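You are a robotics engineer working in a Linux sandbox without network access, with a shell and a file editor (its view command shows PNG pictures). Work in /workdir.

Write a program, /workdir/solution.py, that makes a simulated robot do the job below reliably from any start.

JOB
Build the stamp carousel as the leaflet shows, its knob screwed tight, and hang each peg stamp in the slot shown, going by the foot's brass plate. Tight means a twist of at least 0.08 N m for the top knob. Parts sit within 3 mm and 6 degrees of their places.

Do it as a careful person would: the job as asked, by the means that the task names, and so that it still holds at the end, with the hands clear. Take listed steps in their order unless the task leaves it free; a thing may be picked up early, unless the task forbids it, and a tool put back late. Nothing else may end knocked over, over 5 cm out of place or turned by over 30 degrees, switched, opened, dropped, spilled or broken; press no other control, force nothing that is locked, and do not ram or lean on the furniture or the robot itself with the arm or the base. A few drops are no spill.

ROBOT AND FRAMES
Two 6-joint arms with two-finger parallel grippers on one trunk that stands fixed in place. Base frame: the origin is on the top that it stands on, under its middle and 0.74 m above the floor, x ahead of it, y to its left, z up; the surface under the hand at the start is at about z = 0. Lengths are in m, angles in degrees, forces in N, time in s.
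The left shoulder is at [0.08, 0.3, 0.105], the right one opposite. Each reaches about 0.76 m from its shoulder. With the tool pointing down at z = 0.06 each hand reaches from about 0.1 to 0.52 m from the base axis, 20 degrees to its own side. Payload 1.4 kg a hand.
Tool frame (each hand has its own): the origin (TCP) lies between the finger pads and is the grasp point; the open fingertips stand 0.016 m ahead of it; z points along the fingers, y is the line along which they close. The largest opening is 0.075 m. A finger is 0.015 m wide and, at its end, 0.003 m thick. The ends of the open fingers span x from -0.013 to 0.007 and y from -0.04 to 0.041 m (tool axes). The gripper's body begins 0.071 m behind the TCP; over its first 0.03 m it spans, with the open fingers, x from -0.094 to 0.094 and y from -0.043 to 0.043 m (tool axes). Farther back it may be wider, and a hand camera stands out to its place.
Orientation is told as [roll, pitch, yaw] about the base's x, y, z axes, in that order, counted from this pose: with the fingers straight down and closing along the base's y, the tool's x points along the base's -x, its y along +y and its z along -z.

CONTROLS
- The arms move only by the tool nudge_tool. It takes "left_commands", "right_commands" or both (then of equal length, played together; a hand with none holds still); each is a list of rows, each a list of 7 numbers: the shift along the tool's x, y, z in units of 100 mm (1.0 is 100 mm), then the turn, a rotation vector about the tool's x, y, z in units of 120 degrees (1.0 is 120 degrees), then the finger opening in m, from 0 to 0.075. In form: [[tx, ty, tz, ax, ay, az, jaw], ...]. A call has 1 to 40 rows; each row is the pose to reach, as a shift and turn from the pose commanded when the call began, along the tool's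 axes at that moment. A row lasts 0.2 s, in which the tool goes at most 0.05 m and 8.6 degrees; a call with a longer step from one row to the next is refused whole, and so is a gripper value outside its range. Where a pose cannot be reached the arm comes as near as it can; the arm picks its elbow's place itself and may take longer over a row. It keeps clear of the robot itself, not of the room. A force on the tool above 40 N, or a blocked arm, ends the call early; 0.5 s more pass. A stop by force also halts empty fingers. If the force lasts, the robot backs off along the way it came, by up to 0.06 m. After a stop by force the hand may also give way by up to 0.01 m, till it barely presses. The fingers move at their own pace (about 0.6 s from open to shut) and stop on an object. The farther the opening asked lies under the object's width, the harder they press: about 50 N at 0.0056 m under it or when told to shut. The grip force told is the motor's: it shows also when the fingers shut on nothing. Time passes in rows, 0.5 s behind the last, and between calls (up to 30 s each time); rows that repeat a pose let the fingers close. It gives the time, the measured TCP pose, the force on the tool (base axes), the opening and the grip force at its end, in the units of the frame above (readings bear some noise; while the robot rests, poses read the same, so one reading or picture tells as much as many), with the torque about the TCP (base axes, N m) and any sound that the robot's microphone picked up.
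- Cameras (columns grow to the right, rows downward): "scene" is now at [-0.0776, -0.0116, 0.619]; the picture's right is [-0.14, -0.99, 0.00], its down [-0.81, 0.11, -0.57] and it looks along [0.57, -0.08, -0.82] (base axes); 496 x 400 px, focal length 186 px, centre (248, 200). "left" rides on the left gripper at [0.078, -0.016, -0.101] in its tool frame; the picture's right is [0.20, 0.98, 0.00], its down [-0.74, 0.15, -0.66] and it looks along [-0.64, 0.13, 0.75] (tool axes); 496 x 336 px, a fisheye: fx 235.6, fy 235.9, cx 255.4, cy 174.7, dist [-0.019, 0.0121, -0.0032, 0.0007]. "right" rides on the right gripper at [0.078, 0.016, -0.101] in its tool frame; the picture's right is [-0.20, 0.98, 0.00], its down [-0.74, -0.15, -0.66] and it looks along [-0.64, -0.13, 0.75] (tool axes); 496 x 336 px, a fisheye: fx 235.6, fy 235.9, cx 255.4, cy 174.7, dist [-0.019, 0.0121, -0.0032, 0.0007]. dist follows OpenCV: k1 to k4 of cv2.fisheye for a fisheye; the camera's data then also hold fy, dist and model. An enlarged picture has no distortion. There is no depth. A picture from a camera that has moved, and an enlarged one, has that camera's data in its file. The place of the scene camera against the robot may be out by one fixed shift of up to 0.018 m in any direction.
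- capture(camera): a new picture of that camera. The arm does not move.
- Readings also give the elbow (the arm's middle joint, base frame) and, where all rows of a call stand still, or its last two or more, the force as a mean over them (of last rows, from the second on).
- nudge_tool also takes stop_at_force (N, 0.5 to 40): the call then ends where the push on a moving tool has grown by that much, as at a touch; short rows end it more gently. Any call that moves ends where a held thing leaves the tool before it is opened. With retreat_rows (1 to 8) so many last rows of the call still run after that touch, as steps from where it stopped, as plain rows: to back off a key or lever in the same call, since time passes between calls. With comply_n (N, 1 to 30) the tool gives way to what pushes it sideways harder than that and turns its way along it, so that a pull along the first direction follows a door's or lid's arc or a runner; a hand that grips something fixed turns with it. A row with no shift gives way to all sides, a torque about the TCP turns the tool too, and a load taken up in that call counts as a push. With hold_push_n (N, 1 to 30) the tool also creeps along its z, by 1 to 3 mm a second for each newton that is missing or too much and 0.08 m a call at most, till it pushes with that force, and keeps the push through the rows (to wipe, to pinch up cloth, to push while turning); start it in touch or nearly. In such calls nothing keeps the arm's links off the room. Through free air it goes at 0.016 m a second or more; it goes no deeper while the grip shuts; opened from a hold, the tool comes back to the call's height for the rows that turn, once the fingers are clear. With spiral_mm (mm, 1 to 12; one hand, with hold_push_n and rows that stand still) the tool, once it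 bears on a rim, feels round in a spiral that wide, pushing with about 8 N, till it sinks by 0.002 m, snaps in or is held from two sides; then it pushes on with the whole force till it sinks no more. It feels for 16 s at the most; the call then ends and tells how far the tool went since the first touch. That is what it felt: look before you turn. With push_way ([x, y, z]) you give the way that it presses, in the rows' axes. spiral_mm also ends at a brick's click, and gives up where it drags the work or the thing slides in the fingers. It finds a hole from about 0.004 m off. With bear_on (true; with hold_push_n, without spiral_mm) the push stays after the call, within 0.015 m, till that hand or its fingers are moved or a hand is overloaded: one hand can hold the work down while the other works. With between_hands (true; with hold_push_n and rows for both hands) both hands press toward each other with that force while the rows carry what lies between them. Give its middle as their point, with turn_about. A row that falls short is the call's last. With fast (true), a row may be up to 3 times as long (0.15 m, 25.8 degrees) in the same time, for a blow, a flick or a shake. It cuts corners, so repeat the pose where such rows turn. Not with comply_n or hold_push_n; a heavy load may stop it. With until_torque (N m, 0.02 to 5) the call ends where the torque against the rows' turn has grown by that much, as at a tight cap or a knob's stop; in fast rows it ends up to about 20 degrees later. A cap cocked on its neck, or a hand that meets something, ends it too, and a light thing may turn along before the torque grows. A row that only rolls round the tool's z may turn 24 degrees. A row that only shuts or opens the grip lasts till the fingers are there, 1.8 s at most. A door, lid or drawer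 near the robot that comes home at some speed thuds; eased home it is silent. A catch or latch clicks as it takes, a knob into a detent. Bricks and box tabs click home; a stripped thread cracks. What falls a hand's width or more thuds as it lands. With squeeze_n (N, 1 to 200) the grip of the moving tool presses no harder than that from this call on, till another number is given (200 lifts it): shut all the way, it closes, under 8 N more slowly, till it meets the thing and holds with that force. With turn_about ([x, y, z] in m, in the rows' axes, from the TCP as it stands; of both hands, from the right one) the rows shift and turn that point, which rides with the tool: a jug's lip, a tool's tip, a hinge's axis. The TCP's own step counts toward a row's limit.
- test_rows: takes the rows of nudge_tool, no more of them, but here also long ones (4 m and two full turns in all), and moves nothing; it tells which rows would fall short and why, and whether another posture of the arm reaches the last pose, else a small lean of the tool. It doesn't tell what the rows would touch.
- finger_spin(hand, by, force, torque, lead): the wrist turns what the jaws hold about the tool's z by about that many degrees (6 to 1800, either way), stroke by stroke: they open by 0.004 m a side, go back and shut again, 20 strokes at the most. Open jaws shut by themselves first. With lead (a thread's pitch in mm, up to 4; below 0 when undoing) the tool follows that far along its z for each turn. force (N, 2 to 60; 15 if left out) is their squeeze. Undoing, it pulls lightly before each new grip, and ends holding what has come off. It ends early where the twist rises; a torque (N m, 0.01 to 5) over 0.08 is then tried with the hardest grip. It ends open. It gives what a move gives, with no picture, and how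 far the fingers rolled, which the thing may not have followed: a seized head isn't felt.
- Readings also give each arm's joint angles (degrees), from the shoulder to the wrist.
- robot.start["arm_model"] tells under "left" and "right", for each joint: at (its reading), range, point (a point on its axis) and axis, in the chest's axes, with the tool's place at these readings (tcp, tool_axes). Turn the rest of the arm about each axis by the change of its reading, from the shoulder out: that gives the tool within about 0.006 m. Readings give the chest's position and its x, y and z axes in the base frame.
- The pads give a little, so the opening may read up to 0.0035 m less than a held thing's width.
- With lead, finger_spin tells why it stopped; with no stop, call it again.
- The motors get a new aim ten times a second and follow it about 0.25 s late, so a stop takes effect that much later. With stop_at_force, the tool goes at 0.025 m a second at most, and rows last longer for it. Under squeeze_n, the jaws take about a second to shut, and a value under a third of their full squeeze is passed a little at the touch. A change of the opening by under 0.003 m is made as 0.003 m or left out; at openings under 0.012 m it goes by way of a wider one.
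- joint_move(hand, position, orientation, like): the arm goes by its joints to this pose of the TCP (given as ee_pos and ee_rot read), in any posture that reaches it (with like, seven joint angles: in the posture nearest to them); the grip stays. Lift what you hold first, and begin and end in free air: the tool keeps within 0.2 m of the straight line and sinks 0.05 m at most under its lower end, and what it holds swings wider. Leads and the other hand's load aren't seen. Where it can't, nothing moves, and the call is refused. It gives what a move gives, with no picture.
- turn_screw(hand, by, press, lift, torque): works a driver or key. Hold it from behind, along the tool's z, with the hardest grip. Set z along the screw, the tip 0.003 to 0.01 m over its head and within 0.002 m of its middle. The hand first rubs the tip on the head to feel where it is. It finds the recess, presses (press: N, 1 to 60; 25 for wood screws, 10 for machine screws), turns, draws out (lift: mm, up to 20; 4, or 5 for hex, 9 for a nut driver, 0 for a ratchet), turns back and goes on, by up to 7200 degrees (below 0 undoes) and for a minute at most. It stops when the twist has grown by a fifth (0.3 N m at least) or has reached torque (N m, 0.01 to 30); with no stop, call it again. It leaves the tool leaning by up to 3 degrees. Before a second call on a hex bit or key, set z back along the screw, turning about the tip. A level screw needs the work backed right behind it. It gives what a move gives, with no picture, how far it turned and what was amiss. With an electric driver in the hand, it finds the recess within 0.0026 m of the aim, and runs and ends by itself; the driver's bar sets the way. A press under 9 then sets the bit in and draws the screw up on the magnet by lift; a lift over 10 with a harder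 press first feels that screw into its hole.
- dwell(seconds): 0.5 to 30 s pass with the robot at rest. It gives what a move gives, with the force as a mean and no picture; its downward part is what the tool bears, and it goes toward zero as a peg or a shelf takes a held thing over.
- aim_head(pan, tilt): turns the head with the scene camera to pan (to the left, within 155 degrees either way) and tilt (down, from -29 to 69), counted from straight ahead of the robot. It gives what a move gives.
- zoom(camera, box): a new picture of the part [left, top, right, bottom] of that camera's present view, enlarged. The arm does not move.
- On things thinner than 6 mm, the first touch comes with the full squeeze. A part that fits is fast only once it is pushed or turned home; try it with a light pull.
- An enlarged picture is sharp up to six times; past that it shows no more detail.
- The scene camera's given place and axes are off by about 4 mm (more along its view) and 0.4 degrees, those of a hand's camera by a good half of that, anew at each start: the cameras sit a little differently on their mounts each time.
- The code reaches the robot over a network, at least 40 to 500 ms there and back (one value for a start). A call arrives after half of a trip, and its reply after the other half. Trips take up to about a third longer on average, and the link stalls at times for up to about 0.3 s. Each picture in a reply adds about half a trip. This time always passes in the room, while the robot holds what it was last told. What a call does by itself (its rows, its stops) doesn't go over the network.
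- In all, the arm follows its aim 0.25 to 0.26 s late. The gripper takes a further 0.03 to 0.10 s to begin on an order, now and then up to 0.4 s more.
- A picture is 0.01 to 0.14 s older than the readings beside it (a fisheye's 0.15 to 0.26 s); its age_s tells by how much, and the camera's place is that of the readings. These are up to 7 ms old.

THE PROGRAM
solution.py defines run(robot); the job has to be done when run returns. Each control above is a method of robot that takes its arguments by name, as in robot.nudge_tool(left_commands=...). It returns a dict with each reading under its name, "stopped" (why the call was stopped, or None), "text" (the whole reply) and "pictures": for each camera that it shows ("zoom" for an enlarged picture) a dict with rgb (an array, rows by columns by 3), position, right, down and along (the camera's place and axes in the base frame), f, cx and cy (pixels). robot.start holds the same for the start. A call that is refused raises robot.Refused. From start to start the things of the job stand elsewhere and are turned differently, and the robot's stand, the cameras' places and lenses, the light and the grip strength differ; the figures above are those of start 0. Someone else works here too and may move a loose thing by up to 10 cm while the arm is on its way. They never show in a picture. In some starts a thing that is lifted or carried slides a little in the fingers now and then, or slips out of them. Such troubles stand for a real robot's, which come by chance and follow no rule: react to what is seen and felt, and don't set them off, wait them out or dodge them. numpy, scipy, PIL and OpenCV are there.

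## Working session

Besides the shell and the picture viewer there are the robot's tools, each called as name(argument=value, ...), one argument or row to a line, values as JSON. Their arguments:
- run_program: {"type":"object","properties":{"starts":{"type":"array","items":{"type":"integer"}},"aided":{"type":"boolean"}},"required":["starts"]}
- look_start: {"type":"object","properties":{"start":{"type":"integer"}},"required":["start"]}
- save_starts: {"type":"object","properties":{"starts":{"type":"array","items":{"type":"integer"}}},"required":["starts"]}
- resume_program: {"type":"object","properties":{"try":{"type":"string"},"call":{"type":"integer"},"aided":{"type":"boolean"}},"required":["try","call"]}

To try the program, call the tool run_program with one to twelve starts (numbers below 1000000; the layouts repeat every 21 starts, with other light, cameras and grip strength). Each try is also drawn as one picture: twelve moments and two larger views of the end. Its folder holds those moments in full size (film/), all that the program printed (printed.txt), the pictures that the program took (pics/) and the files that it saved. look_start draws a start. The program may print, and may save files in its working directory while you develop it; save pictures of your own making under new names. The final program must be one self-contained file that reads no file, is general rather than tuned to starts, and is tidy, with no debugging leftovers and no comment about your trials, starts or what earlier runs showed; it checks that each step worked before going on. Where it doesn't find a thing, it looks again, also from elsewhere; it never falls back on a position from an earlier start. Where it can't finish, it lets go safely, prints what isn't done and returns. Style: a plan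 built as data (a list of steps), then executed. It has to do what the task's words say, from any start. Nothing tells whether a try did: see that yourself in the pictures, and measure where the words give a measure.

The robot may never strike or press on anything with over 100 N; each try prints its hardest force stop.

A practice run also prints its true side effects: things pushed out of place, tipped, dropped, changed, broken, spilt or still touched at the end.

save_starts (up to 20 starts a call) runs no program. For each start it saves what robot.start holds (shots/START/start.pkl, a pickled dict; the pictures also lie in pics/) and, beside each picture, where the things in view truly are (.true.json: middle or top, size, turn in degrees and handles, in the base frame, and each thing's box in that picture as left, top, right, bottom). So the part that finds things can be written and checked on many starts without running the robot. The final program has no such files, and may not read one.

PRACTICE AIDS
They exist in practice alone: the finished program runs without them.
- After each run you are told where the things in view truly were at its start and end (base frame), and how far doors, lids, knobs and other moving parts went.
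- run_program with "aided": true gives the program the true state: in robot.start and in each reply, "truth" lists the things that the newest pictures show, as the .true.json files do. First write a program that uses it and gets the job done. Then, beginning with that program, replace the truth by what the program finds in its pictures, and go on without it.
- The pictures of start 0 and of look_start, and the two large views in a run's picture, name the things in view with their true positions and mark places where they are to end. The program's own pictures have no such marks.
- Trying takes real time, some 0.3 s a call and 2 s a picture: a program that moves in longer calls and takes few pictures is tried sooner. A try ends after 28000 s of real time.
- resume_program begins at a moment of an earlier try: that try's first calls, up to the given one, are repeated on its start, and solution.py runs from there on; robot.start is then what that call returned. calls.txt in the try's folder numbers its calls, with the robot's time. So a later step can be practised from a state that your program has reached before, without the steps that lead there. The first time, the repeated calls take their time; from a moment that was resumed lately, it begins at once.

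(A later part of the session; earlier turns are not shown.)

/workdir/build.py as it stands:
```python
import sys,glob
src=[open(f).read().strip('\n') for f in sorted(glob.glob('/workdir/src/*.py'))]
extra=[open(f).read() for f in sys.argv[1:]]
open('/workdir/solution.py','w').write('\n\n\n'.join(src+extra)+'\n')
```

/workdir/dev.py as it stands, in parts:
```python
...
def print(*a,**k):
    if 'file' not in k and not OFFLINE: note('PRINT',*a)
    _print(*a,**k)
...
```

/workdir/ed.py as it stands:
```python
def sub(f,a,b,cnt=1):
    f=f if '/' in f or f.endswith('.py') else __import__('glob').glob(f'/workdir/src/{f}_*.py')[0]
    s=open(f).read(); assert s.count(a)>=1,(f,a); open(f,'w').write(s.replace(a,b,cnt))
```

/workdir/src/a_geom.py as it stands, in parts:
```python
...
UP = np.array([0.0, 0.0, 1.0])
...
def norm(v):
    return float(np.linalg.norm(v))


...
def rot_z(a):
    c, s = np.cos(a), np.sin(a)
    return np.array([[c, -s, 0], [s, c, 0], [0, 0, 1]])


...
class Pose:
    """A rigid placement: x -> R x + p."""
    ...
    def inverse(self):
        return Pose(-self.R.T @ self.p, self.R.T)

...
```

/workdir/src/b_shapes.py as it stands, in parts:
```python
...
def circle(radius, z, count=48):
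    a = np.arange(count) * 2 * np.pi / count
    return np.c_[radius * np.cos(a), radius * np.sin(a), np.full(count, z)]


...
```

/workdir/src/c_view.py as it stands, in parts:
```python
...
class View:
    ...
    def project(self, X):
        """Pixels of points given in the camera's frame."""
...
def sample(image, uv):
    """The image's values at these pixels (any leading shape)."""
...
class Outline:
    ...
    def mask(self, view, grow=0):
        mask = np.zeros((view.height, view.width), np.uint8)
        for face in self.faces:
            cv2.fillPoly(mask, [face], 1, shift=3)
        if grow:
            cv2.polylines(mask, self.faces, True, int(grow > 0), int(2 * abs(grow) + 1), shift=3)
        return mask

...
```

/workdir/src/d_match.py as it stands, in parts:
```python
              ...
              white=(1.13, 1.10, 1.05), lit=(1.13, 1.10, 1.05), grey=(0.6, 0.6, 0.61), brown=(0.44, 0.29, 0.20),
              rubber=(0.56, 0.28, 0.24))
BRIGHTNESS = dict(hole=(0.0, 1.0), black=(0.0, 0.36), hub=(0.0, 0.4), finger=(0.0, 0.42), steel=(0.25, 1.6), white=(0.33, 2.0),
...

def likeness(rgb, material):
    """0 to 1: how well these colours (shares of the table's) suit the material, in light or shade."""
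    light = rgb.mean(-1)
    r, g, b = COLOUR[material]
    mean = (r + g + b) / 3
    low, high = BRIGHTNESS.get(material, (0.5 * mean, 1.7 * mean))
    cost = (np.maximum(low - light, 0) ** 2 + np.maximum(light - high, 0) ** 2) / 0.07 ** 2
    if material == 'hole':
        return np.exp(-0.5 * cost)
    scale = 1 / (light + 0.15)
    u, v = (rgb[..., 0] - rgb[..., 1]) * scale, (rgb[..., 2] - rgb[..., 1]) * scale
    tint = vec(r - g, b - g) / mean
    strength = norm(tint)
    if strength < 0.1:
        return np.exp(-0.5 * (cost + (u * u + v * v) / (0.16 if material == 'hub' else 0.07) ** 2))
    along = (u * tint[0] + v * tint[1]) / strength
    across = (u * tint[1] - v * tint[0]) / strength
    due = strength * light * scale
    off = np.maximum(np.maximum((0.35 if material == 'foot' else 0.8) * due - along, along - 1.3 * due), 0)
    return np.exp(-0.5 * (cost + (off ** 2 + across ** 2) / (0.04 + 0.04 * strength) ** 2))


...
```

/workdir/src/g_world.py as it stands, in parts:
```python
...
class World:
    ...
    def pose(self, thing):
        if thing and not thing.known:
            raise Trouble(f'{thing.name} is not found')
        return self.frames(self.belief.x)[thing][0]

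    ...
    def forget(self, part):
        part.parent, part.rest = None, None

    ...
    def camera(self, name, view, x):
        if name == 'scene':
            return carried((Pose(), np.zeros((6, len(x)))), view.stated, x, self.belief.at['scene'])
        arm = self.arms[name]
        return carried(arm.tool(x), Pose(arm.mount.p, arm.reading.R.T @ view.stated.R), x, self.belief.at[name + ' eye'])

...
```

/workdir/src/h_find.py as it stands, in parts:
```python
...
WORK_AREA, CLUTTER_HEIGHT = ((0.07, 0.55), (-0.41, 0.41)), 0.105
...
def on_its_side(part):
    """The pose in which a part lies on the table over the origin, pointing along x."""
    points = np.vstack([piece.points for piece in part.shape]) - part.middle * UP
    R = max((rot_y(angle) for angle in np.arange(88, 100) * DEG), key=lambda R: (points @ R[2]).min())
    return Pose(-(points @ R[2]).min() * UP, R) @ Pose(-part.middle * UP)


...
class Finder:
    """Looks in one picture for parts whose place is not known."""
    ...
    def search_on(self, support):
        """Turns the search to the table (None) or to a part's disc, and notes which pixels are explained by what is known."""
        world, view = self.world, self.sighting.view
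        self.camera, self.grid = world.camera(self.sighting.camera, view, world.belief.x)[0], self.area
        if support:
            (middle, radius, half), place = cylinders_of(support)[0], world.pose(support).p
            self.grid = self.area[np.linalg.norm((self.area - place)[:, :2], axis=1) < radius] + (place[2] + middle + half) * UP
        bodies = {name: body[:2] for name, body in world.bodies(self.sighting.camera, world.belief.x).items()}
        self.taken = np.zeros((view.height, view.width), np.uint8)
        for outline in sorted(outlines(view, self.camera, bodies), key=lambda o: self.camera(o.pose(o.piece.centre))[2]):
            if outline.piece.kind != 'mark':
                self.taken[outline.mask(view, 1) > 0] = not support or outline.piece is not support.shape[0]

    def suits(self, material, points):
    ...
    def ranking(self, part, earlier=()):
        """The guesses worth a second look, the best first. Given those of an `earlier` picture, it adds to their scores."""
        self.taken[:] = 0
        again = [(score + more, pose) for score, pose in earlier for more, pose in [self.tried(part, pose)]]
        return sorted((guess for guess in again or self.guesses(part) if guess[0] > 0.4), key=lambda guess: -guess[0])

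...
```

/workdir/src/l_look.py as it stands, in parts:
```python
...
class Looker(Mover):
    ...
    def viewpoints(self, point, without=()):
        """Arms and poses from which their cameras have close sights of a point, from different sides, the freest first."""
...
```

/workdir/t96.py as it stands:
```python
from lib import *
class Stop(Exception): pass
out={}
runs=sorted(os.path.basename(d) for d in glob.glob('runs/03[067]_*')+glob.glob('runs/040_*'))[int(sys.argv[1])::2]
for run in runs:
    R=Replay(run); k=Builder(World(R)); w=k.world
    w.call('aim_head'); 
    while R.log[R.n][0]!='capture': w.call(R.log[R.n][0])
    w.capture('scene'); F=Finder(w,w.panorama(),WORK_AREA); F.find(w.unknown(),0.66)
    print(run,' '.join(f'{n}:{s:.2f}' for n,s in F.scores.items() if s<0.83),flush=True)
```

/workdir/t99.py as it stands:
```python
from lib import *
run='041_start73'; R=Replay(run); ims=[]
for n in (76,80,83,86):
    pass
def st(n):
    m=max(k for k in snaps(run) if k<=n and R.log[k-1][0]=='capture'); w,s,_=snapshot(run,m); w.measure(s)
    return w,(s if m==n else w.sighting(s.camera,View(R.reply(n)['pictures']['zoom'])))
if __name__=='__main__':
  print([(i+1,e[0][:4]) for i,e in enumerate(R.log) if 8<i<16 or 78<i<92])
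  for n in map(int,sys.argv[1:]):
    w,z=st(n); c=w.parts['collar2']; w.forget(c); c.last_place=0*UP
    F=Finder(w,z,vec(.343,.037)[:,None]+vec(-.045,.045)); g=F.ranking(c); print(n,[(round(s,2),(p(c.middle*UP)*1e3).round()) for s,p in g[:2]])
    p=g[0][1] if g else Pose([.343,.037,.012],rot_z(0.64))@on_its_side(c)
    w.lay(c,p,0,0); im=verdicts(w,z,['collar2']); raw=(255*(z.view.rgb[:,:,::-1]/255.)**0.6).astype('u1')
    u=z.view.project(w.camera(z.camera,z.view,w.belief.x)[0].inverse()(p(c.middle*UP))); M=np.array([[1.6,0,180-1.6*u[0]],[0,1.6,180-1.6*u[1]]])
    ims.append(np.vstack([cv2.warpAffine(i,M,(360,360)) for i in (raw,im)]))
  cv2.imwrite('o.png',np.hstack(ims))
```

View /workdir/o.png

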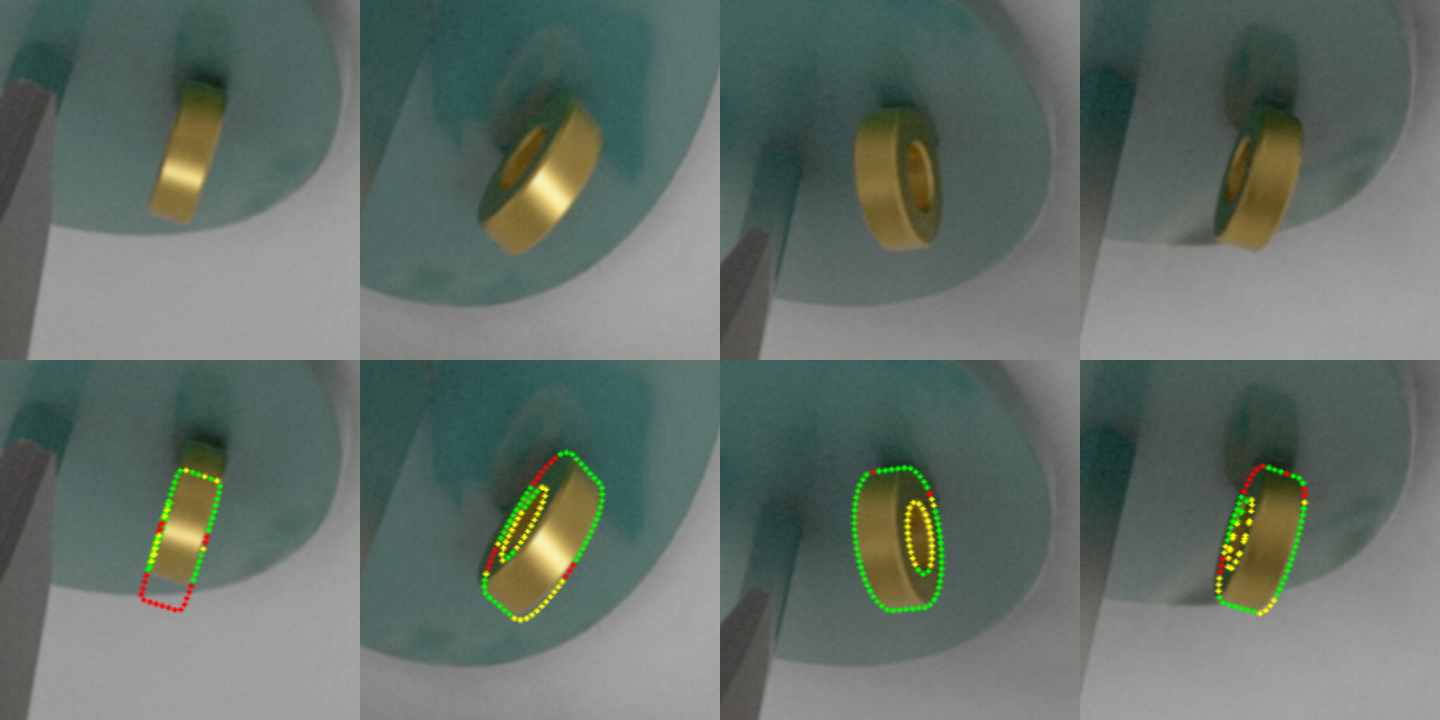

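```bash
cd /workdir && cat > t100.py <<'E'
from t99 import *
for n in (81,84,87):
    w,z=st(n); c=w.parts['collar2']; p=Pose([.3425,.0371,.012],rot_z(0.66))@on_its_side(c)
    cam=w.camera(z.camera,z.view,w.belief.x)[0]; top=(cam.p-p.p)@p.axis>0
    px=sample(z.image,z.view.project(cam.inverse()(p(circle(0.010,0.008*top,10)))))
    m=px.mean(1); print(n,'light',m,'\n  r-g',(px[:,0]-px[:,1])/m,'\n  b-g',(px[:,2]-px[:,1])/m,'\n  like',likeness(px,'brass'))
    px=sample(z.image,z.view.project(cam.inverse()(w.pose(w.foot)(circle(0.05,0.012,12))))); m=px.mean(1); print('  foot',np.median(m),np.median((px[:,0]-px[:,1])/m),np.median((px[:,2]-px[:,1])/m))
E
python3 t100.py
```

```text
81 light [0.14 0.16 0.15 0.17 0.19 0.19 0.16 0.17 0.17 0.16] 
  r-g [-0.63 -0.79 -0.9  -0.83 -0.22 -0.27 -0.57 -0.66 -0.62 -0.57] 
  b-g [-0.65 -0.55 -0.64 -0.7  -0.76 -0.68 -0.73 -0.62 -0.56 -0.6 ] 
  like [0. 0. 0. 0. 0. 0. 0. 0. 0. 0.]
  foot 0.44098628 -0.42979467 -0.07513459
84 light [0.16 0.14 0.15 0.22 0.23 0.24 0.26 0.24 0.21 0.18] 
  r-g [-0.24 -0.33 -0.22  0.13  0.16  0.15  0.16  0.01 -0.16 -0.2 ] 
  b-g [-0.75 -1.   -0.97 -0.89 -0.89 -0.69 -0.65 -0.62 -0.59 -0.66] 
  like [0.   0.   0.   0.04 0.07 0.24 0.42 0.04 0.   0.  ]
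  foot 0.41240984 -0.30527174 -0.07031607
87 light [0.15 0.16 0.14 0.18 0.23 0.15 0.2  0.39 0.4  0.34] 
  r-g [-0.3  -0.39 -0.69  0.68  0.6  -0.65 -0.4  -0.13 -0.16 -0.18] 
  b-g [-0.3  -0.47 -0.51 -1.01 -0.93 -0.58 -0.35 -0.11 -0.11 -0.1 ] 
  like [0.   0.   0.   0.01 0.11 0.   0.   0.   0.   0.  ]
  foot 0.38232094 -0.22683601 -0.07740287
```

```bash
cd /workdir && cat > p45.py <<'E'
from ed import sub
sub('d',"rubber=(0.56, 0.28, 0.24))","rubber=(0.56, 0.28, 0.24), olive=(0.18, 0.24, 0.11))")
sub('d','''def likeness(rgb, material):
    """0 to 1: how well these colours (shares of the table's) suit the material, in light or shade."""
''','''def likeness(rgb, material):
    """0 to 1: how well these colours (shares of the table's) suit the material. Brass is olive where it mirrors the foot."""
    plain = colour_match(rgb, material)
    return np.maximum(plain, colour_match(rgb, 'olive')) if material == 'brass' else plain


def colour_match(rgb, material):
    """0 to 1: how well these colours suit one named colour, in light or shade."""
''')
sub('h','''            if outline.piece.kind != 'mark':
                self.taken[outline.mask(view, 1) > 0] = not support or outline.piece is not support.shape[0]
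''','''            self.taken[outline.mask(view, 1) > 0] = not support or outline.piece is not support.shape[0]
''')
E
python3 p45.py; python3 t99.py 13 81 84 87; cat > t101.py <<'E'
from t99 import *
for n in [i+1 for i,e in enumerate(R.log) if e[0]=='capture' and e[1]['camera']!='scene' and i<91]:
    w,z=st(n); c=w.parts['collar2']; w.forget(c); c.last_place=0*UP
    g=Finder(w,z,WORK_AREA).ranking(c); out=[]
    for s,p in g:
        m=p(c.middle*UP)
        if all(norm(m-o)>0.02 for _,o in out): out.append((s,m))
    print(n,' '.join(f'{s:.2f}@{(m*1e3).round()}' for s,m in out))
E
python3 t101.py
```

```text
[(10, 'nudg'), (11, 'capt'), (12, 'zoom'), (13, 'zoom'), (14, 'nudg'), (15, 'capt'), (16, 'zoom'), (80, 'capt'), (81, 'zoom'), (82, 'nudg'), (83, 'capt'), (84, 'zoom'), (85, 'nudg'), (86, 'capt'), (87, 'zoom'), (88, 'zoom'), (89, 'nudg'), (90, 'capt'), (91, 'zoom'), (92, 'nudg')]
13 [(np.float64(0.51), array([349.,  30.,  25.])), (np.float64(0.49), array([349.,  30.,  25.]))]
81 [(np.float64(0.47), array([343.,  38.,  25.])), (np.float64(0.46), array([343.,  38.,  25.]))]
84 [(np.float64(0.76), array([343.,  37.,  25.])), (np.float64(0.76), array([343.,  37.,  25.]))]
87 [(np.float64(0.65), array([344.,  38.,  25.])), (np.float64(0.62), array([344.,  38.,  25.]))]
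11 0.49@[337.  44.  25.]
15 0.69@[342.  37.  25.]
18 
20 0.52@[344.  38.  25.]
22 0.47@[344.  37.  25.]
26 
29 0.55@[343.  39.  25.]
32 
34 0.46@[340.  41.  25.]
37 
47 
49 
52 0.76@[342.  37.  25.]
55 0.41@[485. 402.  13.]
58 0.61@[344.  38.  25.]
61 0.68@[343.  37.  25.]
65 
68 0.51@[343.  38.  25.]
71 
73 0.42@[356.  36.  16.]
76 
80 0.61@[343.  37.  25.]
83 0.66@[342.  37.  25.]
86 0.65@[342.  38.  25.]
90 0.53@[348.  37.  25.]
```

View /workdir/o.png

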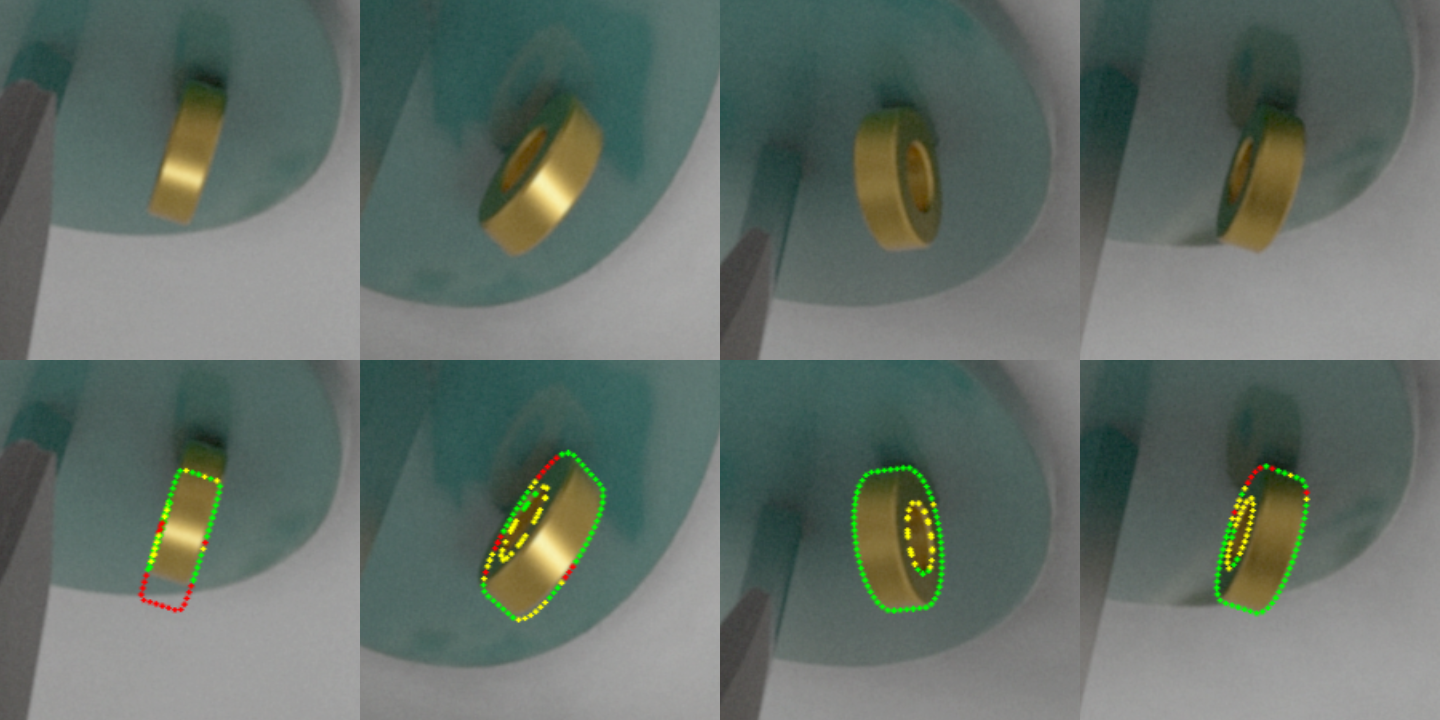

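```bash
cd /workdir && cat > p46.py <<'E'
from ed import sub
sub('l','''        for arm, tool in self.viewpoints(middle, [part])[:2] if part.strayed and part not in self.steady else ():
''','''        views = self.viewpoints(middle, [part]) if part.strayed and part not in self.steady else []
        for (arm, tool), least in zip(views, (0.45, 0.85)):
''')
sub('l','guesses[0][0] < 0.58','guesses[0][0] < least')
E
python3 p46.py; python3 t96.py 1 | grep ':' ; awk 'length>130{print FILENAME": "FNR}' src/*.py; python3 build.py dev.py; cp -r src src_042
```

```text
036_start48 red:0.82
036_start50 red:0.81 knob:0.77
```

run_program(
  starts=[41,62,85,86,87,88,89,90,91,92,73,77],
)

```text
start 41: the program ran to its end; ended at 1255 s after 590 calls; force stops 0; side effects: none; picture: runs/042_start41/film.png
truly, at the start (base frame, m): carousel foot middle [0.333, 0.019, 0.073], turned -100.0 degrees; brass collar middle [0.467, 0.236, 0.004], turned 173.0 degrees; spindle sleeve middle [0.397, 0.2, 0.018], turned 163.0 degrees; large slotted wheel middle [0.436, -0.226, 0.009], turned -88.0 degrees; spindle sleeve middle [0.445, 0.054, 0.018], turned -144.0 degrees; small slotted wheel middle [0.15, -0.064, 0.009], turned -71.0 degrees; brass collar middle [0.463, 0.189, 0.004], turned 171.0 degrees; large red peg stamp middle [0.229, 0.077, 0.027], turned 147.0 degrees; large orange peg stamp middle [0.407, 0.276, 0.027], turned 170.0 degrees; large yellow peg stamp middle [0.227, 0.295, 0.027], turned -167.0 degrees; large green peg stamp middle [0.351, 0.127, 0.027], turned 156.0 degrees; large teal peg stamp middle [0.234, 0.151, 0.027], turned -150.0 degrees; large blue peg stamp middle [0.316, 0.182, 0.027], turned 149.0 degrees; large purple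 peg stamp middle [0.297, 0.233, 0.027], turned 173.0 degrees; large pink peg stamp middle [0.244, 0.207, 0.027], turned -158.0 degrees; small white peg stamp middle [0.295, -0.191, 0.024], turned -161.0 degrees
truly, at the end (base frame, m): carousel foot middle [0.333, 0.019, 0.073], turned -100.0 degrees; brass collar middle [0.333, 0.02, 0.132], turned 122.0 degrees; spindle sleeve middle [0.333, 0.02, 0.092], turned 133.0 degrees; large slotted wheel middle [0.333, 0.019, 0.065], turned -9.0 degrees; small slotted wheel middle [0.333, 0.019, 0.119], turned -9.0 degrees; large red peg stamp middle [0.27, 0.003, 0.053], turned 101.0 degrees; large orange peg stamp middle [0.3, -0.037, 0.053], turned 70.0 degrees; large yellow peg stamp middle [0.349, -0.044, 0.053], turned 57.0 degrees; large green peg stamp middle [0.389, -0.014, 0.053], turned -135.0 degrees; large teal peg stamp middle [0.397, 0.035, 0.053], turned -125.0 degrees; large blue peg stamp middle [0.366, 0.075, 0.053], turned 78.0 degrees; large purple peg stamp middle [0.318, 0.083, 0.053], turned 117.0 degrees; large pink peg stamp middle [0.277, 0.053, 0.053], turned -180.0 degrees; small white peg stamp middle [0.296, 0.025, 0.109], turned 180.0 degrees; small black peg stamp middle [0.327, -0.018, 0.109], turned -108.0 degrees; small grey peg stamp middle [0.37, 0.013, 0.109], turned -127.0 degrees
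The carousel is built.

start 62: the program ran to its end; ended at 1126 s after 587 calls; force stops 0; side effects: none; picture: runs/042_start62/film.png
truly, at the start (base frame, m): carousel foot middle [0.333, 0.019, 0.073], turned -100.0 degrees; brass collar middle [0.467, 0.236, 0.004], turned 173.0 degrees; spindle sleeve middle [0.397, 0.2, 0.018], turned 163.0 degrees; large slotted wheel middle [0.436, -0.226, 0.009], turned -88.0 degrees; spindle sleeve middle [0.445, 0.054, 0.018], turned -144.0 degrees; small slotted wheel middle [0.15, -0.064, 0.009], turned -71.0 degrees; brass collar middle [0.463, 0.189, 0.004], turned 171.0 degrees; large red peg stamp middle [0.229, 0.077, 0.027], turned 147.0 degrees; large orange peg stamp middle [0.407, 0.276, 0.027], turned 170.0 degrees; large yellow peg stamp middle [0.227, 0.295, 0.027], turned -167.0 degrees; large green peg stamp middle [0.351, 0.127, 0.027], turned 156.0 degrees; large teal peg stamp middle [0.234, 0.151, 0.027], turned -150.0 degrees; large blue peg stamp middle [0.316, 0.182, 0.027], turned 149.0 degrees; large purple peg stamp middle [0.297, 0.233, 0.027], turned 173.0 degrees; large pink peg stamp middle [0.244, 0.207, 0.027], turned -158.0 degrees; small white peg stamp middle [0.295, -0.191, 0.024], turned -161.0 degrees
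truly, at the end (base frame, m): carousel foot middle [0.333, 0.019, 0.073], turned -100.0 degrees; brass collar middle [0.333, 0.019, 0.132], turned 122.0 degrees; large slotted wheel middle [0.333, 0.019, 0.065], turned -99.0 degrees; small slotted wheel middle [0.333, 0.019, 0.119], turned -100.0 degrees; large red peg stamp middle [0.27, 0.003, 0.053], turned 100.0 degrees; large orange peg stamp middle [0.3, -0.037, 0.053], turned 69.0 degrees; large yellow peg stamp middle [0.349, -0.044, 0.053], turned 57.0 degrees; large green peg stamp middle [0.389, -0.014, 0.053], turned -136.0 degrees; large teal peg stamp middle [0.397, 0.035, 0.053], turned -126.0 degrees; large blue peg stamp middle [0.367, 0.075, 0.053], turned 78.0 degrees; large purple peg stamp middle [0.318, 0.083, 0.053], turned 116.0 degrees; large pink peg stamp middle [0.278, 0.054, 0.053], turned -180.0 degrees; small white peg stamp middle [0.296, 0.025, 0.109], turned 179.0 degrees; small black peg stamp middle [0.326, -0.017, 0.109], turned -111.0 degrees; small grey peg stamp middle [0.37, 0.012, 0.109], turned -129.0 degrees; small brown peg stamp middle [0.339, 0.056, 0.109], turned 117.0 degrees
The carousel is built.

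start 85: the program ran to its end; ended at 1050 s after 587 calls; force stops 0; side effects: none; picture: runs/042_start85/film.png
truly, at the start (base frame, m): carousel foot middle [0.331, 0.022, 0.073], turned -82.0 degrees; brass collar middle [0.482, 0.215, 0.004], turned -162.0 degrees; spindle sleeve middle [0.403, 0.204, 0.018], turned -167.0 degrees; large slotted wheel middle [0.418, -0.216, 0.009], turned -98.0 degrees; spindle sleeve middle [0.491, 0.016, 0.018], turned 146.0 degrees; small slotted wheel middle [0.14, -0.038, 0.009], turned -107.0 degrees; brass collar middle [0.418, 0.247, 0.004], turned -168.0 degrees; large red peg stamp middle [0.221, 0.101, 0.027], turned -159.0 degrees; large orange peg stamp middle [0.328, 0.24, 0.027], turned -179.0 degrees; large yellow peg stamp middle [0.214, 0.264, 0.027], turned 170.0 degrees; large green peg stamp middle [0.343, 0.141, 0.027], turned -176.0 degrees; large teal peg stamp middle [0.167, 0.071, 0.027], turned 167.0 degrees; large blue peg stamp middle [0.336, 0.189, 0.027], turned 169.0 degrees; large purple peg stamp middle [0.216, 0.208, 0.027], turned 150.0 degrees; large pink peg stamp middle [0.284, 0.158, 0.027], turned 171.0 degrees; small white peg stamp middle [0.281, -0.207, 0.024], turned 171.0 degrees
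truly, at the end (base frame, m): carousel foot middle [0.33, 0.022, 0.073], turned -82.0 degrees; brass collar middle [0.33, 0.022, 0.132], turned 166.0 degrees; spindle sleeve middle [0.331, 0.022, 0.092], turned 165.0 degrees; large slotted wheel middle [0.33, 0.022, 0.065], turned -81.0 degrees; small slotted wheel middle [0.33, 0.022, 0.119], turned -82.0 degrees; large red peg stamp middle [0.275, -0.012, 0.053], turned 163.0 degrees; large orange peg stamp middle [0.315, -0.041, 0.053], turned 107.0 degrees; large yellow peg stamp middle [0.364, -0.033, 0.053], turned 102.0 degrees; large green peg stamp middle [0.394, 0.007, 0.053], turned -139.0 degrees; large blue peg stamp middle [0.345, 0.086, 0.053], turned 85.0 degrees; large purple peg stamp middle [0.296, 0.078, 0.053], turned 102.0 degrees; large pink peg stamp middle [0.267, 0.038, 0.053], turned -172.0 degrees; small white peg stamp middle [0.293, 0.017, 0.109], turned 159.0 degrees; small black peg stamp middle [0.336, -0.015, 0.109], turned -103.0 degrees; small grey peg stamp middle [0.368, 0.027, 0.109], turned -130.0 degrees; small brown peg stamp middle [0.325, 0.059, 0.109], turned -171.0 degrees
The carousel is built.

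start 86: the program ran to its end; ended at 1060 s after 587 calls; force stops 0; side effects: none; picture: runs/042_start86/film.png
truly, at the start (base frame, m): carousel foot middle [0.349, 0.012, 0.073], turned -84.0 degrees; brass collar middle [0.488, 0.283, 0.004], turned 179.0 degrees; spindle sleeve middle [0.485, 0.1, 0.018], turned 168.0 degrees; large slotted wheel middle [0.405, -0.22, 0.009], turned -91.0 degrees; spindle sleeve middle [0.441, 0.042, 0.018], turned -170.0 degrees; small slotted wheel middle [0.144, -0.004, 0.009], turned -114.0 degrees; brass collar middle [0.407, 0.212, 0.004], turned 171.0 degrees; large red peg stamp middle [0.223, 0.12, 0.027], turned -170.0 degrees; large orange peg stamp middle [0.378, 0.269, 0.027], turned 166.0 degrees; large yellow peg stamp middle [0.261, 0.288, 0.027], turned 149.0 degrees; large green peg stamp middle [0.329, 0.134, 0.027], turned -163.0 degrees; large teal peg stamp middle [0.278, 0.166, 0.027], turned -177.0 degrees; large blue peg stamp middle [0.319, 0.225, 0.027], turned 157.0 degrees; large purple peg stamp middle [0.159, 0.129, 0.027], turned -149.0 degrees; large pink peg stamp middle [0.319, 0.304, 0.027], turned 176.0 degrees; small white peg stamp middle [0.271, -0.231, 0.024], turned 159.0 degrees
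truly, at the end (base frame, m): carousel foot middle [0.357, -0.059, 0.073], turned -86.0 degrees; brass collar middle [0.357, -0.059, 0.132], turned 130.0 degrees; spindle sleeve middle [0.358, -0.059, 0.092], turned 143.0 degrees; large slotted wheel middle [0.357, -0.06, 0.065], turned -85.0 degrees; small slotted wheel middle [0.357, -0.059, 0.119], turned -86.0 degrees; large red peg stamp middle [0.3, -0.09, 0.053], turned 148.0 degrees; large orange peg stamp middle [0.339, -0.122, 0.053], turned 128.0 degrees; large yellow peg stamp middle [0.388, -0.118, 0.053], turned 76.0 degrees; large green peg stamp middle [0.42, -0.079, 0.053], turned 110.0 degrees; large blue peg stamp middle [0.377, 0.003, 0.053], turned 80.0 degrees; large purple peg stamp middle [0.327, -0.002, 0.053], turned -171.0 degrees; large pink peg stamp middle [0.295, -0.039, 0.053], turned 69.0 degrees; small white peg stamp middle [0.32, -0.063, 0.109], turned 143.0 degrees; small black peg stamp middle [0.359, -0.096, 0.109], turned -34.0 degrees; small grey peg stamp middle [0.394, -0.056, 0.109], turned -87.0 degrees; small brown peg stamp middle [0.354, -0.022, 0.109], turned -116.0 degrees
The carousel is built.

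start 87: the program ran to its end; ended at 1045 s after 587 calls; force stops 0; side effects: none; picture: runs/042_start87/film.png
truly, at the start (base frame, m): carousel foot middle [0.34, 0.037, 0.073], turned -91.0 degrees; brass collar middle [0.497, 0.301, 0.004], turned 155.0 degrees; spindle sleeve middle [0.415, 0.201, 0.018], turned -160.0 degrees; large slotted wheel middle [0.419, -0.228, 0.009], turned -90.0 degrees; spindle sleeve middle [0.498, 0.11, 0.018], turned 154.0 degrees; small slotted wheel middle [0.171, 0.001, 0.009], turned -73.0 degrees; brass collar middle [0.467, 0.173, 0.004], turned -169.0 degrees; large red peg stamp middle [0.167, 0.112, 0.027], turned -165.0 degrees; large orange peg stamp middle [0.265, 0.173, 0.027], turned 179.0 degrees; large yellow peg stamp middle [0.223, 0.298, 0.027], turned 163.0 degrees; large green peg stamp middle [0.445, 0.014, 0.027], turned 171.0 degrees; large teal peg stamp middle [0.218, 0.132, 0.027], turned 168.0 degrees; large blue peg stamp middle [0.364, 0.224, 0.027], turned 164.0 degrees; large purple peg stamp middle [0.356, 0.133, 0.027], turned 176.0 degrees; large pink peg stamp middle [0.427, 0.278, 0.027], turned -177.0 degrees; small white peg stamp middle [0.25, -0.161, 0.024], turned -174.0 degrees
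truly, at the end (base frame, m): carousel foot middle [0.341, 0.037, 0.073], turned -91.0 degrees; brass collar middle [0.34, 0.037, 0.132], turned 74.0 degrees; large slotted wheel middle [0.34, 0.038, 0.065], turned 0.0 degrees; small slotted wheel middle [0.34, 0.038, 0.119], turned -91.0 degrees; large red peg stamp middle [0.28, 0.012, 0.053], turned 137.0 degrees; large orange peg stamp middle [0.314, -0.022, 0.053], turned 176.0 degrees; large yellow peg stamp middle [0.366, -0.023, 0.053], turned 64.0 degrees; large green peg stamp middle [0.401, 0.013, 0.053], turned 159.0 degrees; large teal peg stamp middle [0.401, 0.062, 0.053], turned -159.0 degrees; large blue peg stamp middle [0.365, 0.098, 0.053], turned 72.0 degrees; large purple peg stamp middle [0.316, 0.098, 0.053], turned -141.0 degrees; large pink peg stamp middle [0.28, 0.063, 0.053], turned 160.0 degrees; small white peg stamp middle [0.303, 0.039, 0.109], turned -115.0 degrees; small black peg stamp middle [0.339, 0.0, 0.109], turned -19.0 degrees; small grey peg stamp middle [0.378, 0.036, 0.109], turned -101.0 degrees; small brown peg stamp middle [0.341, 0.075, 0.109], turned -121.0 degrees
The carousel is built.

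start 88: the program ran to its end; ended at 955 s after 571 calls; force stops 0; side effects: none; picture: runs/042_start88/film.png
truly, at the start (base frame, m): carousel foot middle [0.325, 0.025, 0.073], turned -86.0 degrees; brass collar middle [0.478, 0.172, 0.004], turned 171.0 degrees; spindle sleeve middle [0.371, 0.136, 0.018], turned -178.0 degrees; large slotted wheel middle [0.42, -0.197, 0.009], turned -90.0 degrees; spindle sleeve middle [0.499, -0.027, 0.018], turned -145.0 degrees; small slotted wheel middle [0.162, -0.057, 0.009], turned -119.0 degrees; brass collar middle [0.444, 0.233, 0.004], turned 150.0 degrees; large red peg stamp middle [0.212, 0.076, 0.027], turned 154.0 degrees; large orange peg stamp middle [0.208, 0.14, 0.027], turned 165.0 degrees; large yellow peg stamp middle [0.207, 0.255, 0.027], turned -155.0 degrees; large green peg stamp middle [0.462, 0.049, 0.027], turned 146.0 degrees; large teal peg stamp middle [0.264, 0.149, 0.027], turned -176.0 degrees; large blue peg stamp middle [0.356, 0.192, 0.027], turned 179.0 degrees; large purple peg stamp middle [0.284, 0.214, 0.027], turned 147.0 degrees; large pink peg stamp middle [0.335, 0.29, 0.027], turned 161.0 degrees; small white peg stamp middle [0.249, -0.161, 0.024], turned -156.0 degrees
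truly, at the end (base frame, m): carousel foot middle [0.325, 0.025, 0.073], turned -86.0 degrees; large slotted wheel middle [0.325, 0.025, 0.065], turned -86.0 degrees; small slotted wheel middle [0.325, 0.025, 0.119], turned -86.0 degrees; brass collar middle [0.325, 0.025, 0.132], turned 125.0 degrees; large red peg stamp middle [0.267, -0.005, 0.053], turned 110.0 degrees; large orange peg stamp middle [0.305, -0.037, 0.053], turned 156.0 degrees; large yellow peg stamp middle [0.355, -0.033, 0.053], turned 132.0 degrees; large green peg stamp middle [0.387, 0.005, 0.053], turned 169.0 degrees; large teal peg stamp middle [0.383, 0.055, 0.053], turned -149.0 degrees; large blue peg stamp middle [0.345, 0.087, 0.053], turned 106.0 degrees; large purple peg stamp middle [0.296, 0.083, 0.053], turned 105.0 degrees; large pink peg stamp middle [0.263, 0.045, 0.053], turned 73.0 degrees; small white peg stamp middle [0.287, 0.022, 0.109], turned 177.0 degrees; small black peg stamp middle [0.327, -0.013, 0.109], turned -118.0 degrees; small grey peg stamp middle [0.362, 0.028, 0.109], turned -164.0 degrees; small brown peg stamp middle [0.322, 0.062, 0.109], turned -60.0 degrees
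The carousel is built.

start 89: the program ran to its end; ended at 1022 s after 577 calls; force stops 0; side effects: none; picture: runs/042_start89/film.png
truly, at the start (base frame, m): carousel foot middle [0.326, 0.022, 0.073], turned -84.0 degrees; brass collar middle [0.461, 0.22, 0.004], turned -179.0 degrees; spindle sleeve middle [0.427, 0.17, 0.018], turned 175.0 degrees; large slotted wheel middle [0.425, -0.188, 0.009], turned -95.0 degrees; spindle sleeve middle [0.492, 0.007, 0.018], turned 157.0 degrees; small slotted wheel middle [0.167, -0.051, 0.009], turned -99.0 degrees; brass collar middle [0.391, 0.243, 0.004], turned -146.0 degrees; large red peg stamp middle [0.204, 0.071, 0.027], turned 145.0 degrees; large orange peg stamp middle [0.259, 0.191, 0.027], turned -153.0 degrees; large yellow peg stamp middle [0.171, 0.176, 0.027], turned -177.0 degrees; large green peg stamp middle [0.344, 0.125, 0.027], turned -174.0 degrees; large teal peg stamp middle [0.249, 0.14, 0.027], turned -176.0 degrees; large blue peg stamp middle [0.338, 0.232, 0.027], turned 160.0 degrees; large purple peg stamp middle [0.341, 0.179, 0.027], turned -161.0 degrees; large pink peg stamp middle [0.229, 0.298, 0.027], turned 155.0 degrees; small white peg stamp middle [0.218, -0.151, 0.024], turned -172.0 degrees
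truly, at the end (base frame, m): carousel foot middle [0.326, 0.021, 0.073], turned -84.0 degrees; brass collar middle [0.326, 0.022, 0.132], turned 157.0 degrees; large slotted wheel middle [0.326, 0.021, 0.065], turned -84.0 degrees; small slotted wheel middle [0.326, 0.021, 0.119], turned -84.0 degrees; large red peg stamp middle [0.269, -0.01, 0.053], turned 103.0 degrees; large orange peg stamp middle [0.308, -0.042, 0.053], turned 149.0 degrees; large yellow peg stamp middle [0.358, -0.036, 0.053], turned 141.0 degrees; large green peg stamp middle [0.389, 0.003, 0.053], turned -80.0 degrees; large teal peg stamp middle [0.384, 0.052, 0.053], turned -133.0 degrees; large blue peg stamp middle [0.344, 0.084, 0.053], turned 74.0 degrees; large purple peg stamp middle [0.296, 0.079, 0.053], turned 157.0 degrees; large pink peg stamp middle [0.264, 0.04, 0.053], turned 68.0 degrees; small white peg stamp middle [0.289, 0.017, 0.109], turned -176.0 degrees; small black peg stamp middle [0.33, -0.016, 0.109], turned -119.0 degrees; small grey peg stamp middle [0.363, 0.025, 0.109], turned -126.0 degrees; small brown peg stamp middle [0.321, 0.058, 0.109], turned 162.0 degrees
The carousel is built.

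start 90: the program ran to its end; ended at 1053 s after 584 calls; force stops 0; side effects: none; picture: runs/042_start90/film.png
truly, at the start (base frame, m): carousel foot middle [0.32, 0.022, 0.073], turned -101.0 degrees; brass collar middle [0.462, 0.242, 0.004], turned -169.0 degrees; spindle sleeve middle [0.436, 0.138, 0.018], turned 166.0 degrees; large slotted wheel middle [0.414, -0.198, 0.009], turned -87.0 degrees; spindle sleeve middle [0.497, 0.005, 0.018], turned 162.0 degrees; small slotted wheel middle [0.156, 0.004, 0.009], turned -77.0 degrees; brass collar middle [0.397, 0.262, 0.004], turned 173.0 degrees; large red peg stamp middle [0.253, 0.18, 0.027], turned -150.0 degrees; large orange peg stamp middle [0.389, 0.215, 0.027], turned -175.0 degrees; large yellow peg stamp middle [0.199, 0.257, 0.027], turned -151.0 degrees; large green peg stamp middle [0.346, 0.122, 0.027], turned 167.0 degrees; large teal peg stamp middle [0.196, 0.11, 0.027], turned -171.0 degrees; large blue peg stamp middle [0.332, 0.189, 0.027], turned -143.0 degrees; large purple peg stamp middle [0.145, 0.135, 0.027], turned 164.0 degrees; large pink peg stamp middle [0.286, 0.28, 0.027], turned -163.0 degrees; small white peg stamp middle [0.168, -0.197, 0.024], turned 163.0 degrees
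truly, at the end (base frame, m): carousel foot middle [0.32, 0.022, 0.073], turned -101.0 degrees; brass collar middle [0.32, 0.021, 0.132], turned 149.0 degrees; large slotted wheel middle [0.32, 0.021, 0.065], turned -10.0 degrees; small slotted wheel middle [0.32, 0.021, 0.119], turned -12.0 degrees; large red peg stamp middle [0.256, 0.008, 0.053], turned -109.0 degrees; large orange peg stamp middle [0.285, -0.033, 0.053], turned -159.0 degrees; large yellow peg stamp middle [0.335, -0.042, 0.053], turned 120.0 degrees; large green peg stamp middle [0.376, -0.013, 0.053], turned -116.0 degrees; large teal peg stamp middle [0.384, 0.035, 0.053], turned -140.0 degrees; large blue peg stamp middle [0.356, 0.076, 0.053], turned -96.0 degrees; large purple peg stamp middle [0.307, 0.085, 0.053], turned 128.0 degrees; large pink peg stamp middle [0.265, 0.057, 0.053], turned 163.0 degrees; small white peg stamp middle [0.283, 0.028, 0.109], turned -128.0 degrees; small black peg stamp middle [0.313, -0.016, 0.109], turned -61.0 degrees; small grey peg stamp middle [0.357, 0.013, 0.109], turned -154.0 degrees; small brown peg stamp middle [0.327, 0.058, 0.109], turned 148.0 degrees
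the large orange stamp: swheel not found in its place
The carousel is built.

start 91: the program ran to its end; ended at 1025 s after 617 calls; force stops 0; side effects: none; picture: runs/042_start91/film.png
truly, at the start (base frame, m): carousel foot middle [0.297, 0.026, 0.073], turned -76.0 degrees; brass collar middle [0.486, 0.19, 0.004], turned 165.0 degrees; spindle sleeve middle [0.416, 0.141, 0.018], turned 174.0 degrees; large slotted wheel middle [0.417, -0.175, 0.009], turned -96.0 degrees; spindle sleeve middle [0.506, 0.049, 0.018], turned -159.0 degrees; small slotted wheel middle [0.231, -0.129, 0.009], turned -83.0 degrees; brass collar middle [0.435, 0.227, 0.004], turned -150.0 degrees; large red peg stamp middle [0.176, 0.141, 0.027], turned 146.0 degrees; large orange peg stamp middle [0.25, 0.179, 0.027], turned 156.0 degrees; large yellow peg stamp middle [0.156, 0.199, 0.027], turned 175.0 degrees; large green peg stamp middle [0.339, 0.132, 0.027], turned -177.0 degrees; large teal peg stamp middle [0.403, 0.048, 0.027], turned 177.0 degrees; large blue peg stamp middle [0.317, 0.224, 0.027], turned -163.0 degrees; large purple peg stamp middle [0.23, 0.259, 0.027], turned 164.0 degrees; large pink peg stamp middle [0.317, 0.28, 0.027], turned -176.0 degrees; small white peg stamp middle [0.171, -0.22, 0.024], turned 154.0 degrees
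truly, at the end (base frame, m): carousel foot middle [0.296, 0.026, 0.073], turned -76.0 degrees; brass collar middle [0.297, 0.026, 0.132], turned 149.0 degrees; large slotted wheel middle [0.297, 0.026, 0.065], turned -76.0 degrees; small slotted wheel middle [0.297, 0.026, 0.119], turned -76.0 degrees; large red peg stamp middle [0.244, -0.013, 0.053], turned 113.0 degrees; large orange peg stamp middle [0.288, -0.039, 0.053], turned 106.0 degrees; large yellow peg stamp middle [0.336, -0.026, 0.053], turned 142.0 degrees; large green peg stamp middle [0.361, 0.016, 0.053], turned -74.0 degrees; large blue peg stamp middle [0.306, 0.09, 0.053], turned 109.0 degrees; large purple peg stamp middle [0.257, 0.078, 0.053], turned 101.0 degrees; large pink peg stamp middle [0.232, 0.036, 0.053], turned 166.0 degrees; small white peg stamp middle [0.261, 0.017, 0.109], turned 179.0 degrees; small black peg stamp middle [0.306, -0.01, 0.109], turned 110.0 degrees; small grey peg stamp middle [0.333, 0.035, 0.109], turned -122.0 degrees; small brown peg stamp middle [0.287, 0.062, 0.109], turned -60.0 degrees; top knob middle [0.296, 0.026, 0.148], turned -116.0 degrees
the small wheel: swheel is not under the hand
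the small wheel: there is no clear way
the small black stamp: black has slipped out of the fingers
The carousel is built.

start 92: the program ran to its end; ended at 1019 s after 604 calls; force stops 0; side effects: none; picture: runs/042_start92/film.png
truly, at the start (base frame, m): carousel foot middle [0.353, 0.012, 0.073], turned -90.0 degrees; brass collar middle [0.496, 0.29, 0.004], turned -152.0 degrees; spindle sleeve middle [0.374, 0.12, 0.018], turned -159.0 degrees; large slotted wheel middle [0.423, -0.201, 0.009], turned -98.0 degrees; spindle sleeve middle [0.371, 0.169, 0.018], turned -178.0 degrees; small slotted wheel middle [0.193, -0.058, 0.009], turned -77.0 degrees; brass collar middle [0.476, 0.181, 0.004], turned 160.0 degrees; large red peg stamp middle [0.211, 0.194, 0.027], turned 176.0 degrees; large orange peg stamp middle [0.356, 0.249, 0.027], turned 169.0 degrees; large yellow peg stamp middle [0.15, 0.164, 0.027], turned 150.0 degrees; large green peg stamp middle [0.22, 0.082, 0.027], turned 143.0 degrees; large teal peg stamp middle [0.274, 0.187, 0.027], turned 155.0 degrees; large blue peg stamp middle [0.208, 0.142, 0.027], turned -179.0 degrees; large purple peg stamp middle [0.253, 0.282, 0.027], turned -142.0 degrees; large pink peg stamp middle [0.409, 0.213, 0.027], turned -161.0 degrees; small white peg stamp middle [0.267, -0.176, 0.024], turned 177.0 degrees
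truly, at the end (base frame, m): carousel foot middle [0.386, 0.011, 0.073], turned -97.0 degrees; brass collar middle [0.386, 0.01, 0.132], turned 123.0 degrees; large slotted wheel middle [0.386, 0.01, 0.065], turned -97.0 degrees; spindle sleeve middle [0.386, 0.01, 0.092], turned 165.0 degrees; small slotted wheel middle [0.386, 0.01, 0.119], turned -97.0 degrees; large red peg stamp middle [0.323, -0.007, 0.053], turned -169.0 degrees; large orange peg stamp middle [0.355, -0.047, 0.053], turned 90.0 degrees; large yellow peg stamp middle [0.404, -0.052, 0.053], turned 166.0 degrees; large green peg stamp middle [0.443, -0.021, 0.053], turned 169.0 degrees; large teal peg stamp middle [0.449, 0.028, 0.053], turned 141.0 degrees; large blue peg stamp middle [0.418, 0.067, 0.053], turned 122.0 degrees; large purple peg stamp middle [0.367, 0.073, 0.053], turned 124.0 degrees; large pink peg stamp middle [0.329, 0.042, 0.053], turned 180.0 degrees; small white peg stamp middle [0.348, 0.014, 0.109], turned 150.0 degrees; small black peg stamp middle [0.38, -0.027, 0.109], turned 78.0 degrees; small grey peg stamp middle [0.423, 0.006, 0.109], turned -178.0 degrees
the large green stamp: green not found in its place
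the large green stamp: there is no way to set green aside
The carousel is built.

start 73: the program ran to its end; ended at 1039 s after 583 calls; force stops 0; side effects: none; picture: runs/042_start73/film.png
truly, at the start (base frame, m): carousel foot middle [0.316, 0.014, 0.073], turned -82.0 degrees; brass collar middle [0.471, 0.193, 0.004], turned -172.0 degrees; spindle sleeve middle [0.394, 0.187, 0.018], turned -172.0 degrees; large slotted wheel middle [0.418, -0.178, 0.009], turned -86.0 degrees; spindle sleeve middle [0.346, 0.189, 0.018], turned -179.0 degrees; small slotted wheel middle [0.169, -0.058, 0.009], turned -108.0 degrees; brass collar middle [0.423, 0.237, 0.004], turned -153.0 degrees; large red peg stamp middle [0.154, 0.118, 0.027], turned 177.0 degrees; large orange peg stamp middle [0.336, 0.234, 0.027], turned -174.0 degrees; large yellow peg stamp middle [0.173, 0.215, 0.027], turned -163.0 degrees; large green peg stamp middle [0.358, 0.13, 0.027], turned 149.0 degrees; large teal peg stamp middle [0.252, 0.115, 0.027], turned -156.0 degrees; large blue peg stamp middle [0.198, 0.057, 0.027], turned -172.0 degrees; large purple peg stamp middle [0.227, 0.251, 0.027], turned 162.0 degrees; large pink peg stamp middle [0.237, 0.171, 0.027], turned -145.0 degrees; small white peg stamp middle [0.266, -0.216, 0.024], turned 168.0 degrees
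truly, at the end (base frame, m): carousel foot middle [0.316, 0.014, 0.073], turned -82.0 degrees; large slotted wheel middle [0.317, 0.014, 0.065], turned -82.0 degrees; small slotted wheel middle [0.316, 0.014, 0.119], turned -82.0 degrees; brass collar middle [0.317, 0.014, 0.132], turned 169.0 degrees; large red peg stamp middle [0.26, -0.02, 0.053], turned 129.0 degrees; large orange peg stamp middle [0.301, -0.05, 0.053], turned 121.0 degrees; large yellow peg stamp middle [0.35, -0.043, 0.053], turned 146.0 degrees; large green peg stamp middle [0.38, -0.003, 0.053], turned 175.0 degrees; large teal peg stamp middle [0.373, 0.046, 0.053], turned -105.0 degrees; large blue peg stamp middle [0.333, 0.077, 0.053], turned 144.0 degrees; large purple peg stamp middle [0.283, 0.07, 0.053], turned 93.0 degrees; large pink peg stamp middle [0.253, 0.029, 0.053], turned -130.0 degrees; small white peg stamp middle [0.279, 0.008, 0.109], turned 167.0 degrees; small black peg stamp middle [0.321, -0.024, 0.109], turned -106.0 degrees; small grey peg stamp middle [0.353, 0.018, 0.109], turned -151.0 degrees; small brown peg stamp middle [0.311, 0.051, 0.109], turned -92.0 degrees
The carousel is built.

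start 77: the program ran to its end; ended at 1090 s after 573 calls; force stops 0; side effects: none; picture: runs/042_start77/film.png
truly, at the start (base frame, m): carousel foot middle [0.335, 0.033, 0.073], turned -99.0 degrees; brass collar middle [0.497, 0.277, 0.004], turned -175.0 degrees; spindle sleeve middle [0.504, 0.073, 0.018], turned -168.0 degrees; large slotted wheel middle [0.424, -0.253, 0.009], turned -89.0 degrees; spindle sleeve middle [0.461, 0.06, 0.018], turned -143.0 degrees; small slotted wheel middle [0.159, 0.002, 0.009], turned -51.0 degrees; brass collar middle [0.49, 0.224, 0.004], turned 176.0 degrees; large red peg stamp middle [0.224, 0.125, 0.027], turned 178.0 degrees; large orange peg stamp middle [0.397, 0.211, 0.027], turned 153.0 degrees; large yellow peg stamp middle [0.173, 0.28, 0.027], turned -170.0 degrees; large green peg stamp middle [0.342, 0.134, 0.027], turned -147.0 degrees; large teal peg stamp middle [0.275, 0.143, 0.027], turned -160.0 degrees; large blue peg stamp middle [0.34, 0.225, 0.027], turned 145.0 degrees; large purple peg stamp middle [0.261, 0.228, 0.027], turned -178.0 degrees; large pink peg stamp middle [0.294, 0.296, 0.027], turned -150.0 degrees; small white peg stamp middle [0.388, -0.139, 0.024], turned -157.0 degrees
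truly, at the end (base frame, m): carousel foot middle [0.335, 0.033, 0.073], turned -99.0 degrees; brass collar middle [0.335, 0.033, 0.132], turned 135.0 degrees; large slotted wheel middle [0.335, 0.032, 0.065], turned -9.0 degrees; small slotted wheel middle [0.334, 0.033, 0.119], turned -9.0 degrees; large red peg stamp middle [0.272, 0.017, 0.053], turned 119.0 degrees; large orange peg stamp middle [0.301, -0.023, 0.053], turned 59.0 degrees; large yellow peg stamp middle [0.351, -0.031, 0.053], turned 113.0 degrees; large green peg stamp middle [0.391, -0.002, 0.053], turned -80.0 degrees; large teal peg stamp middle [0.399, 0.047, 0.053], turned -146.0 degrees; large blue peg stamp middle [0.369, 0.088, 0.053], turned 53.0 degrees; large purple peg stamp middle [0.319, 0.096, 0.053], turned 115.0 degrees; large pink peg stamp middle [0.279, 0.066, 0.053], turned 98.0 degrees; small white peg stamp middle [0.297, 0.038, 0.109], turned 177.0 degrees; small black peg stamp middle [0.328, -0.005, 0.109], turned -95.0 degrees; small grey peg stamp middle [0.372, 0.026, 0.109], turned -175.0 degrees; small brown peg stamp middle [0.341, 0.07, 0.109], turned 178.0 degrees
The carousel is built.
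```

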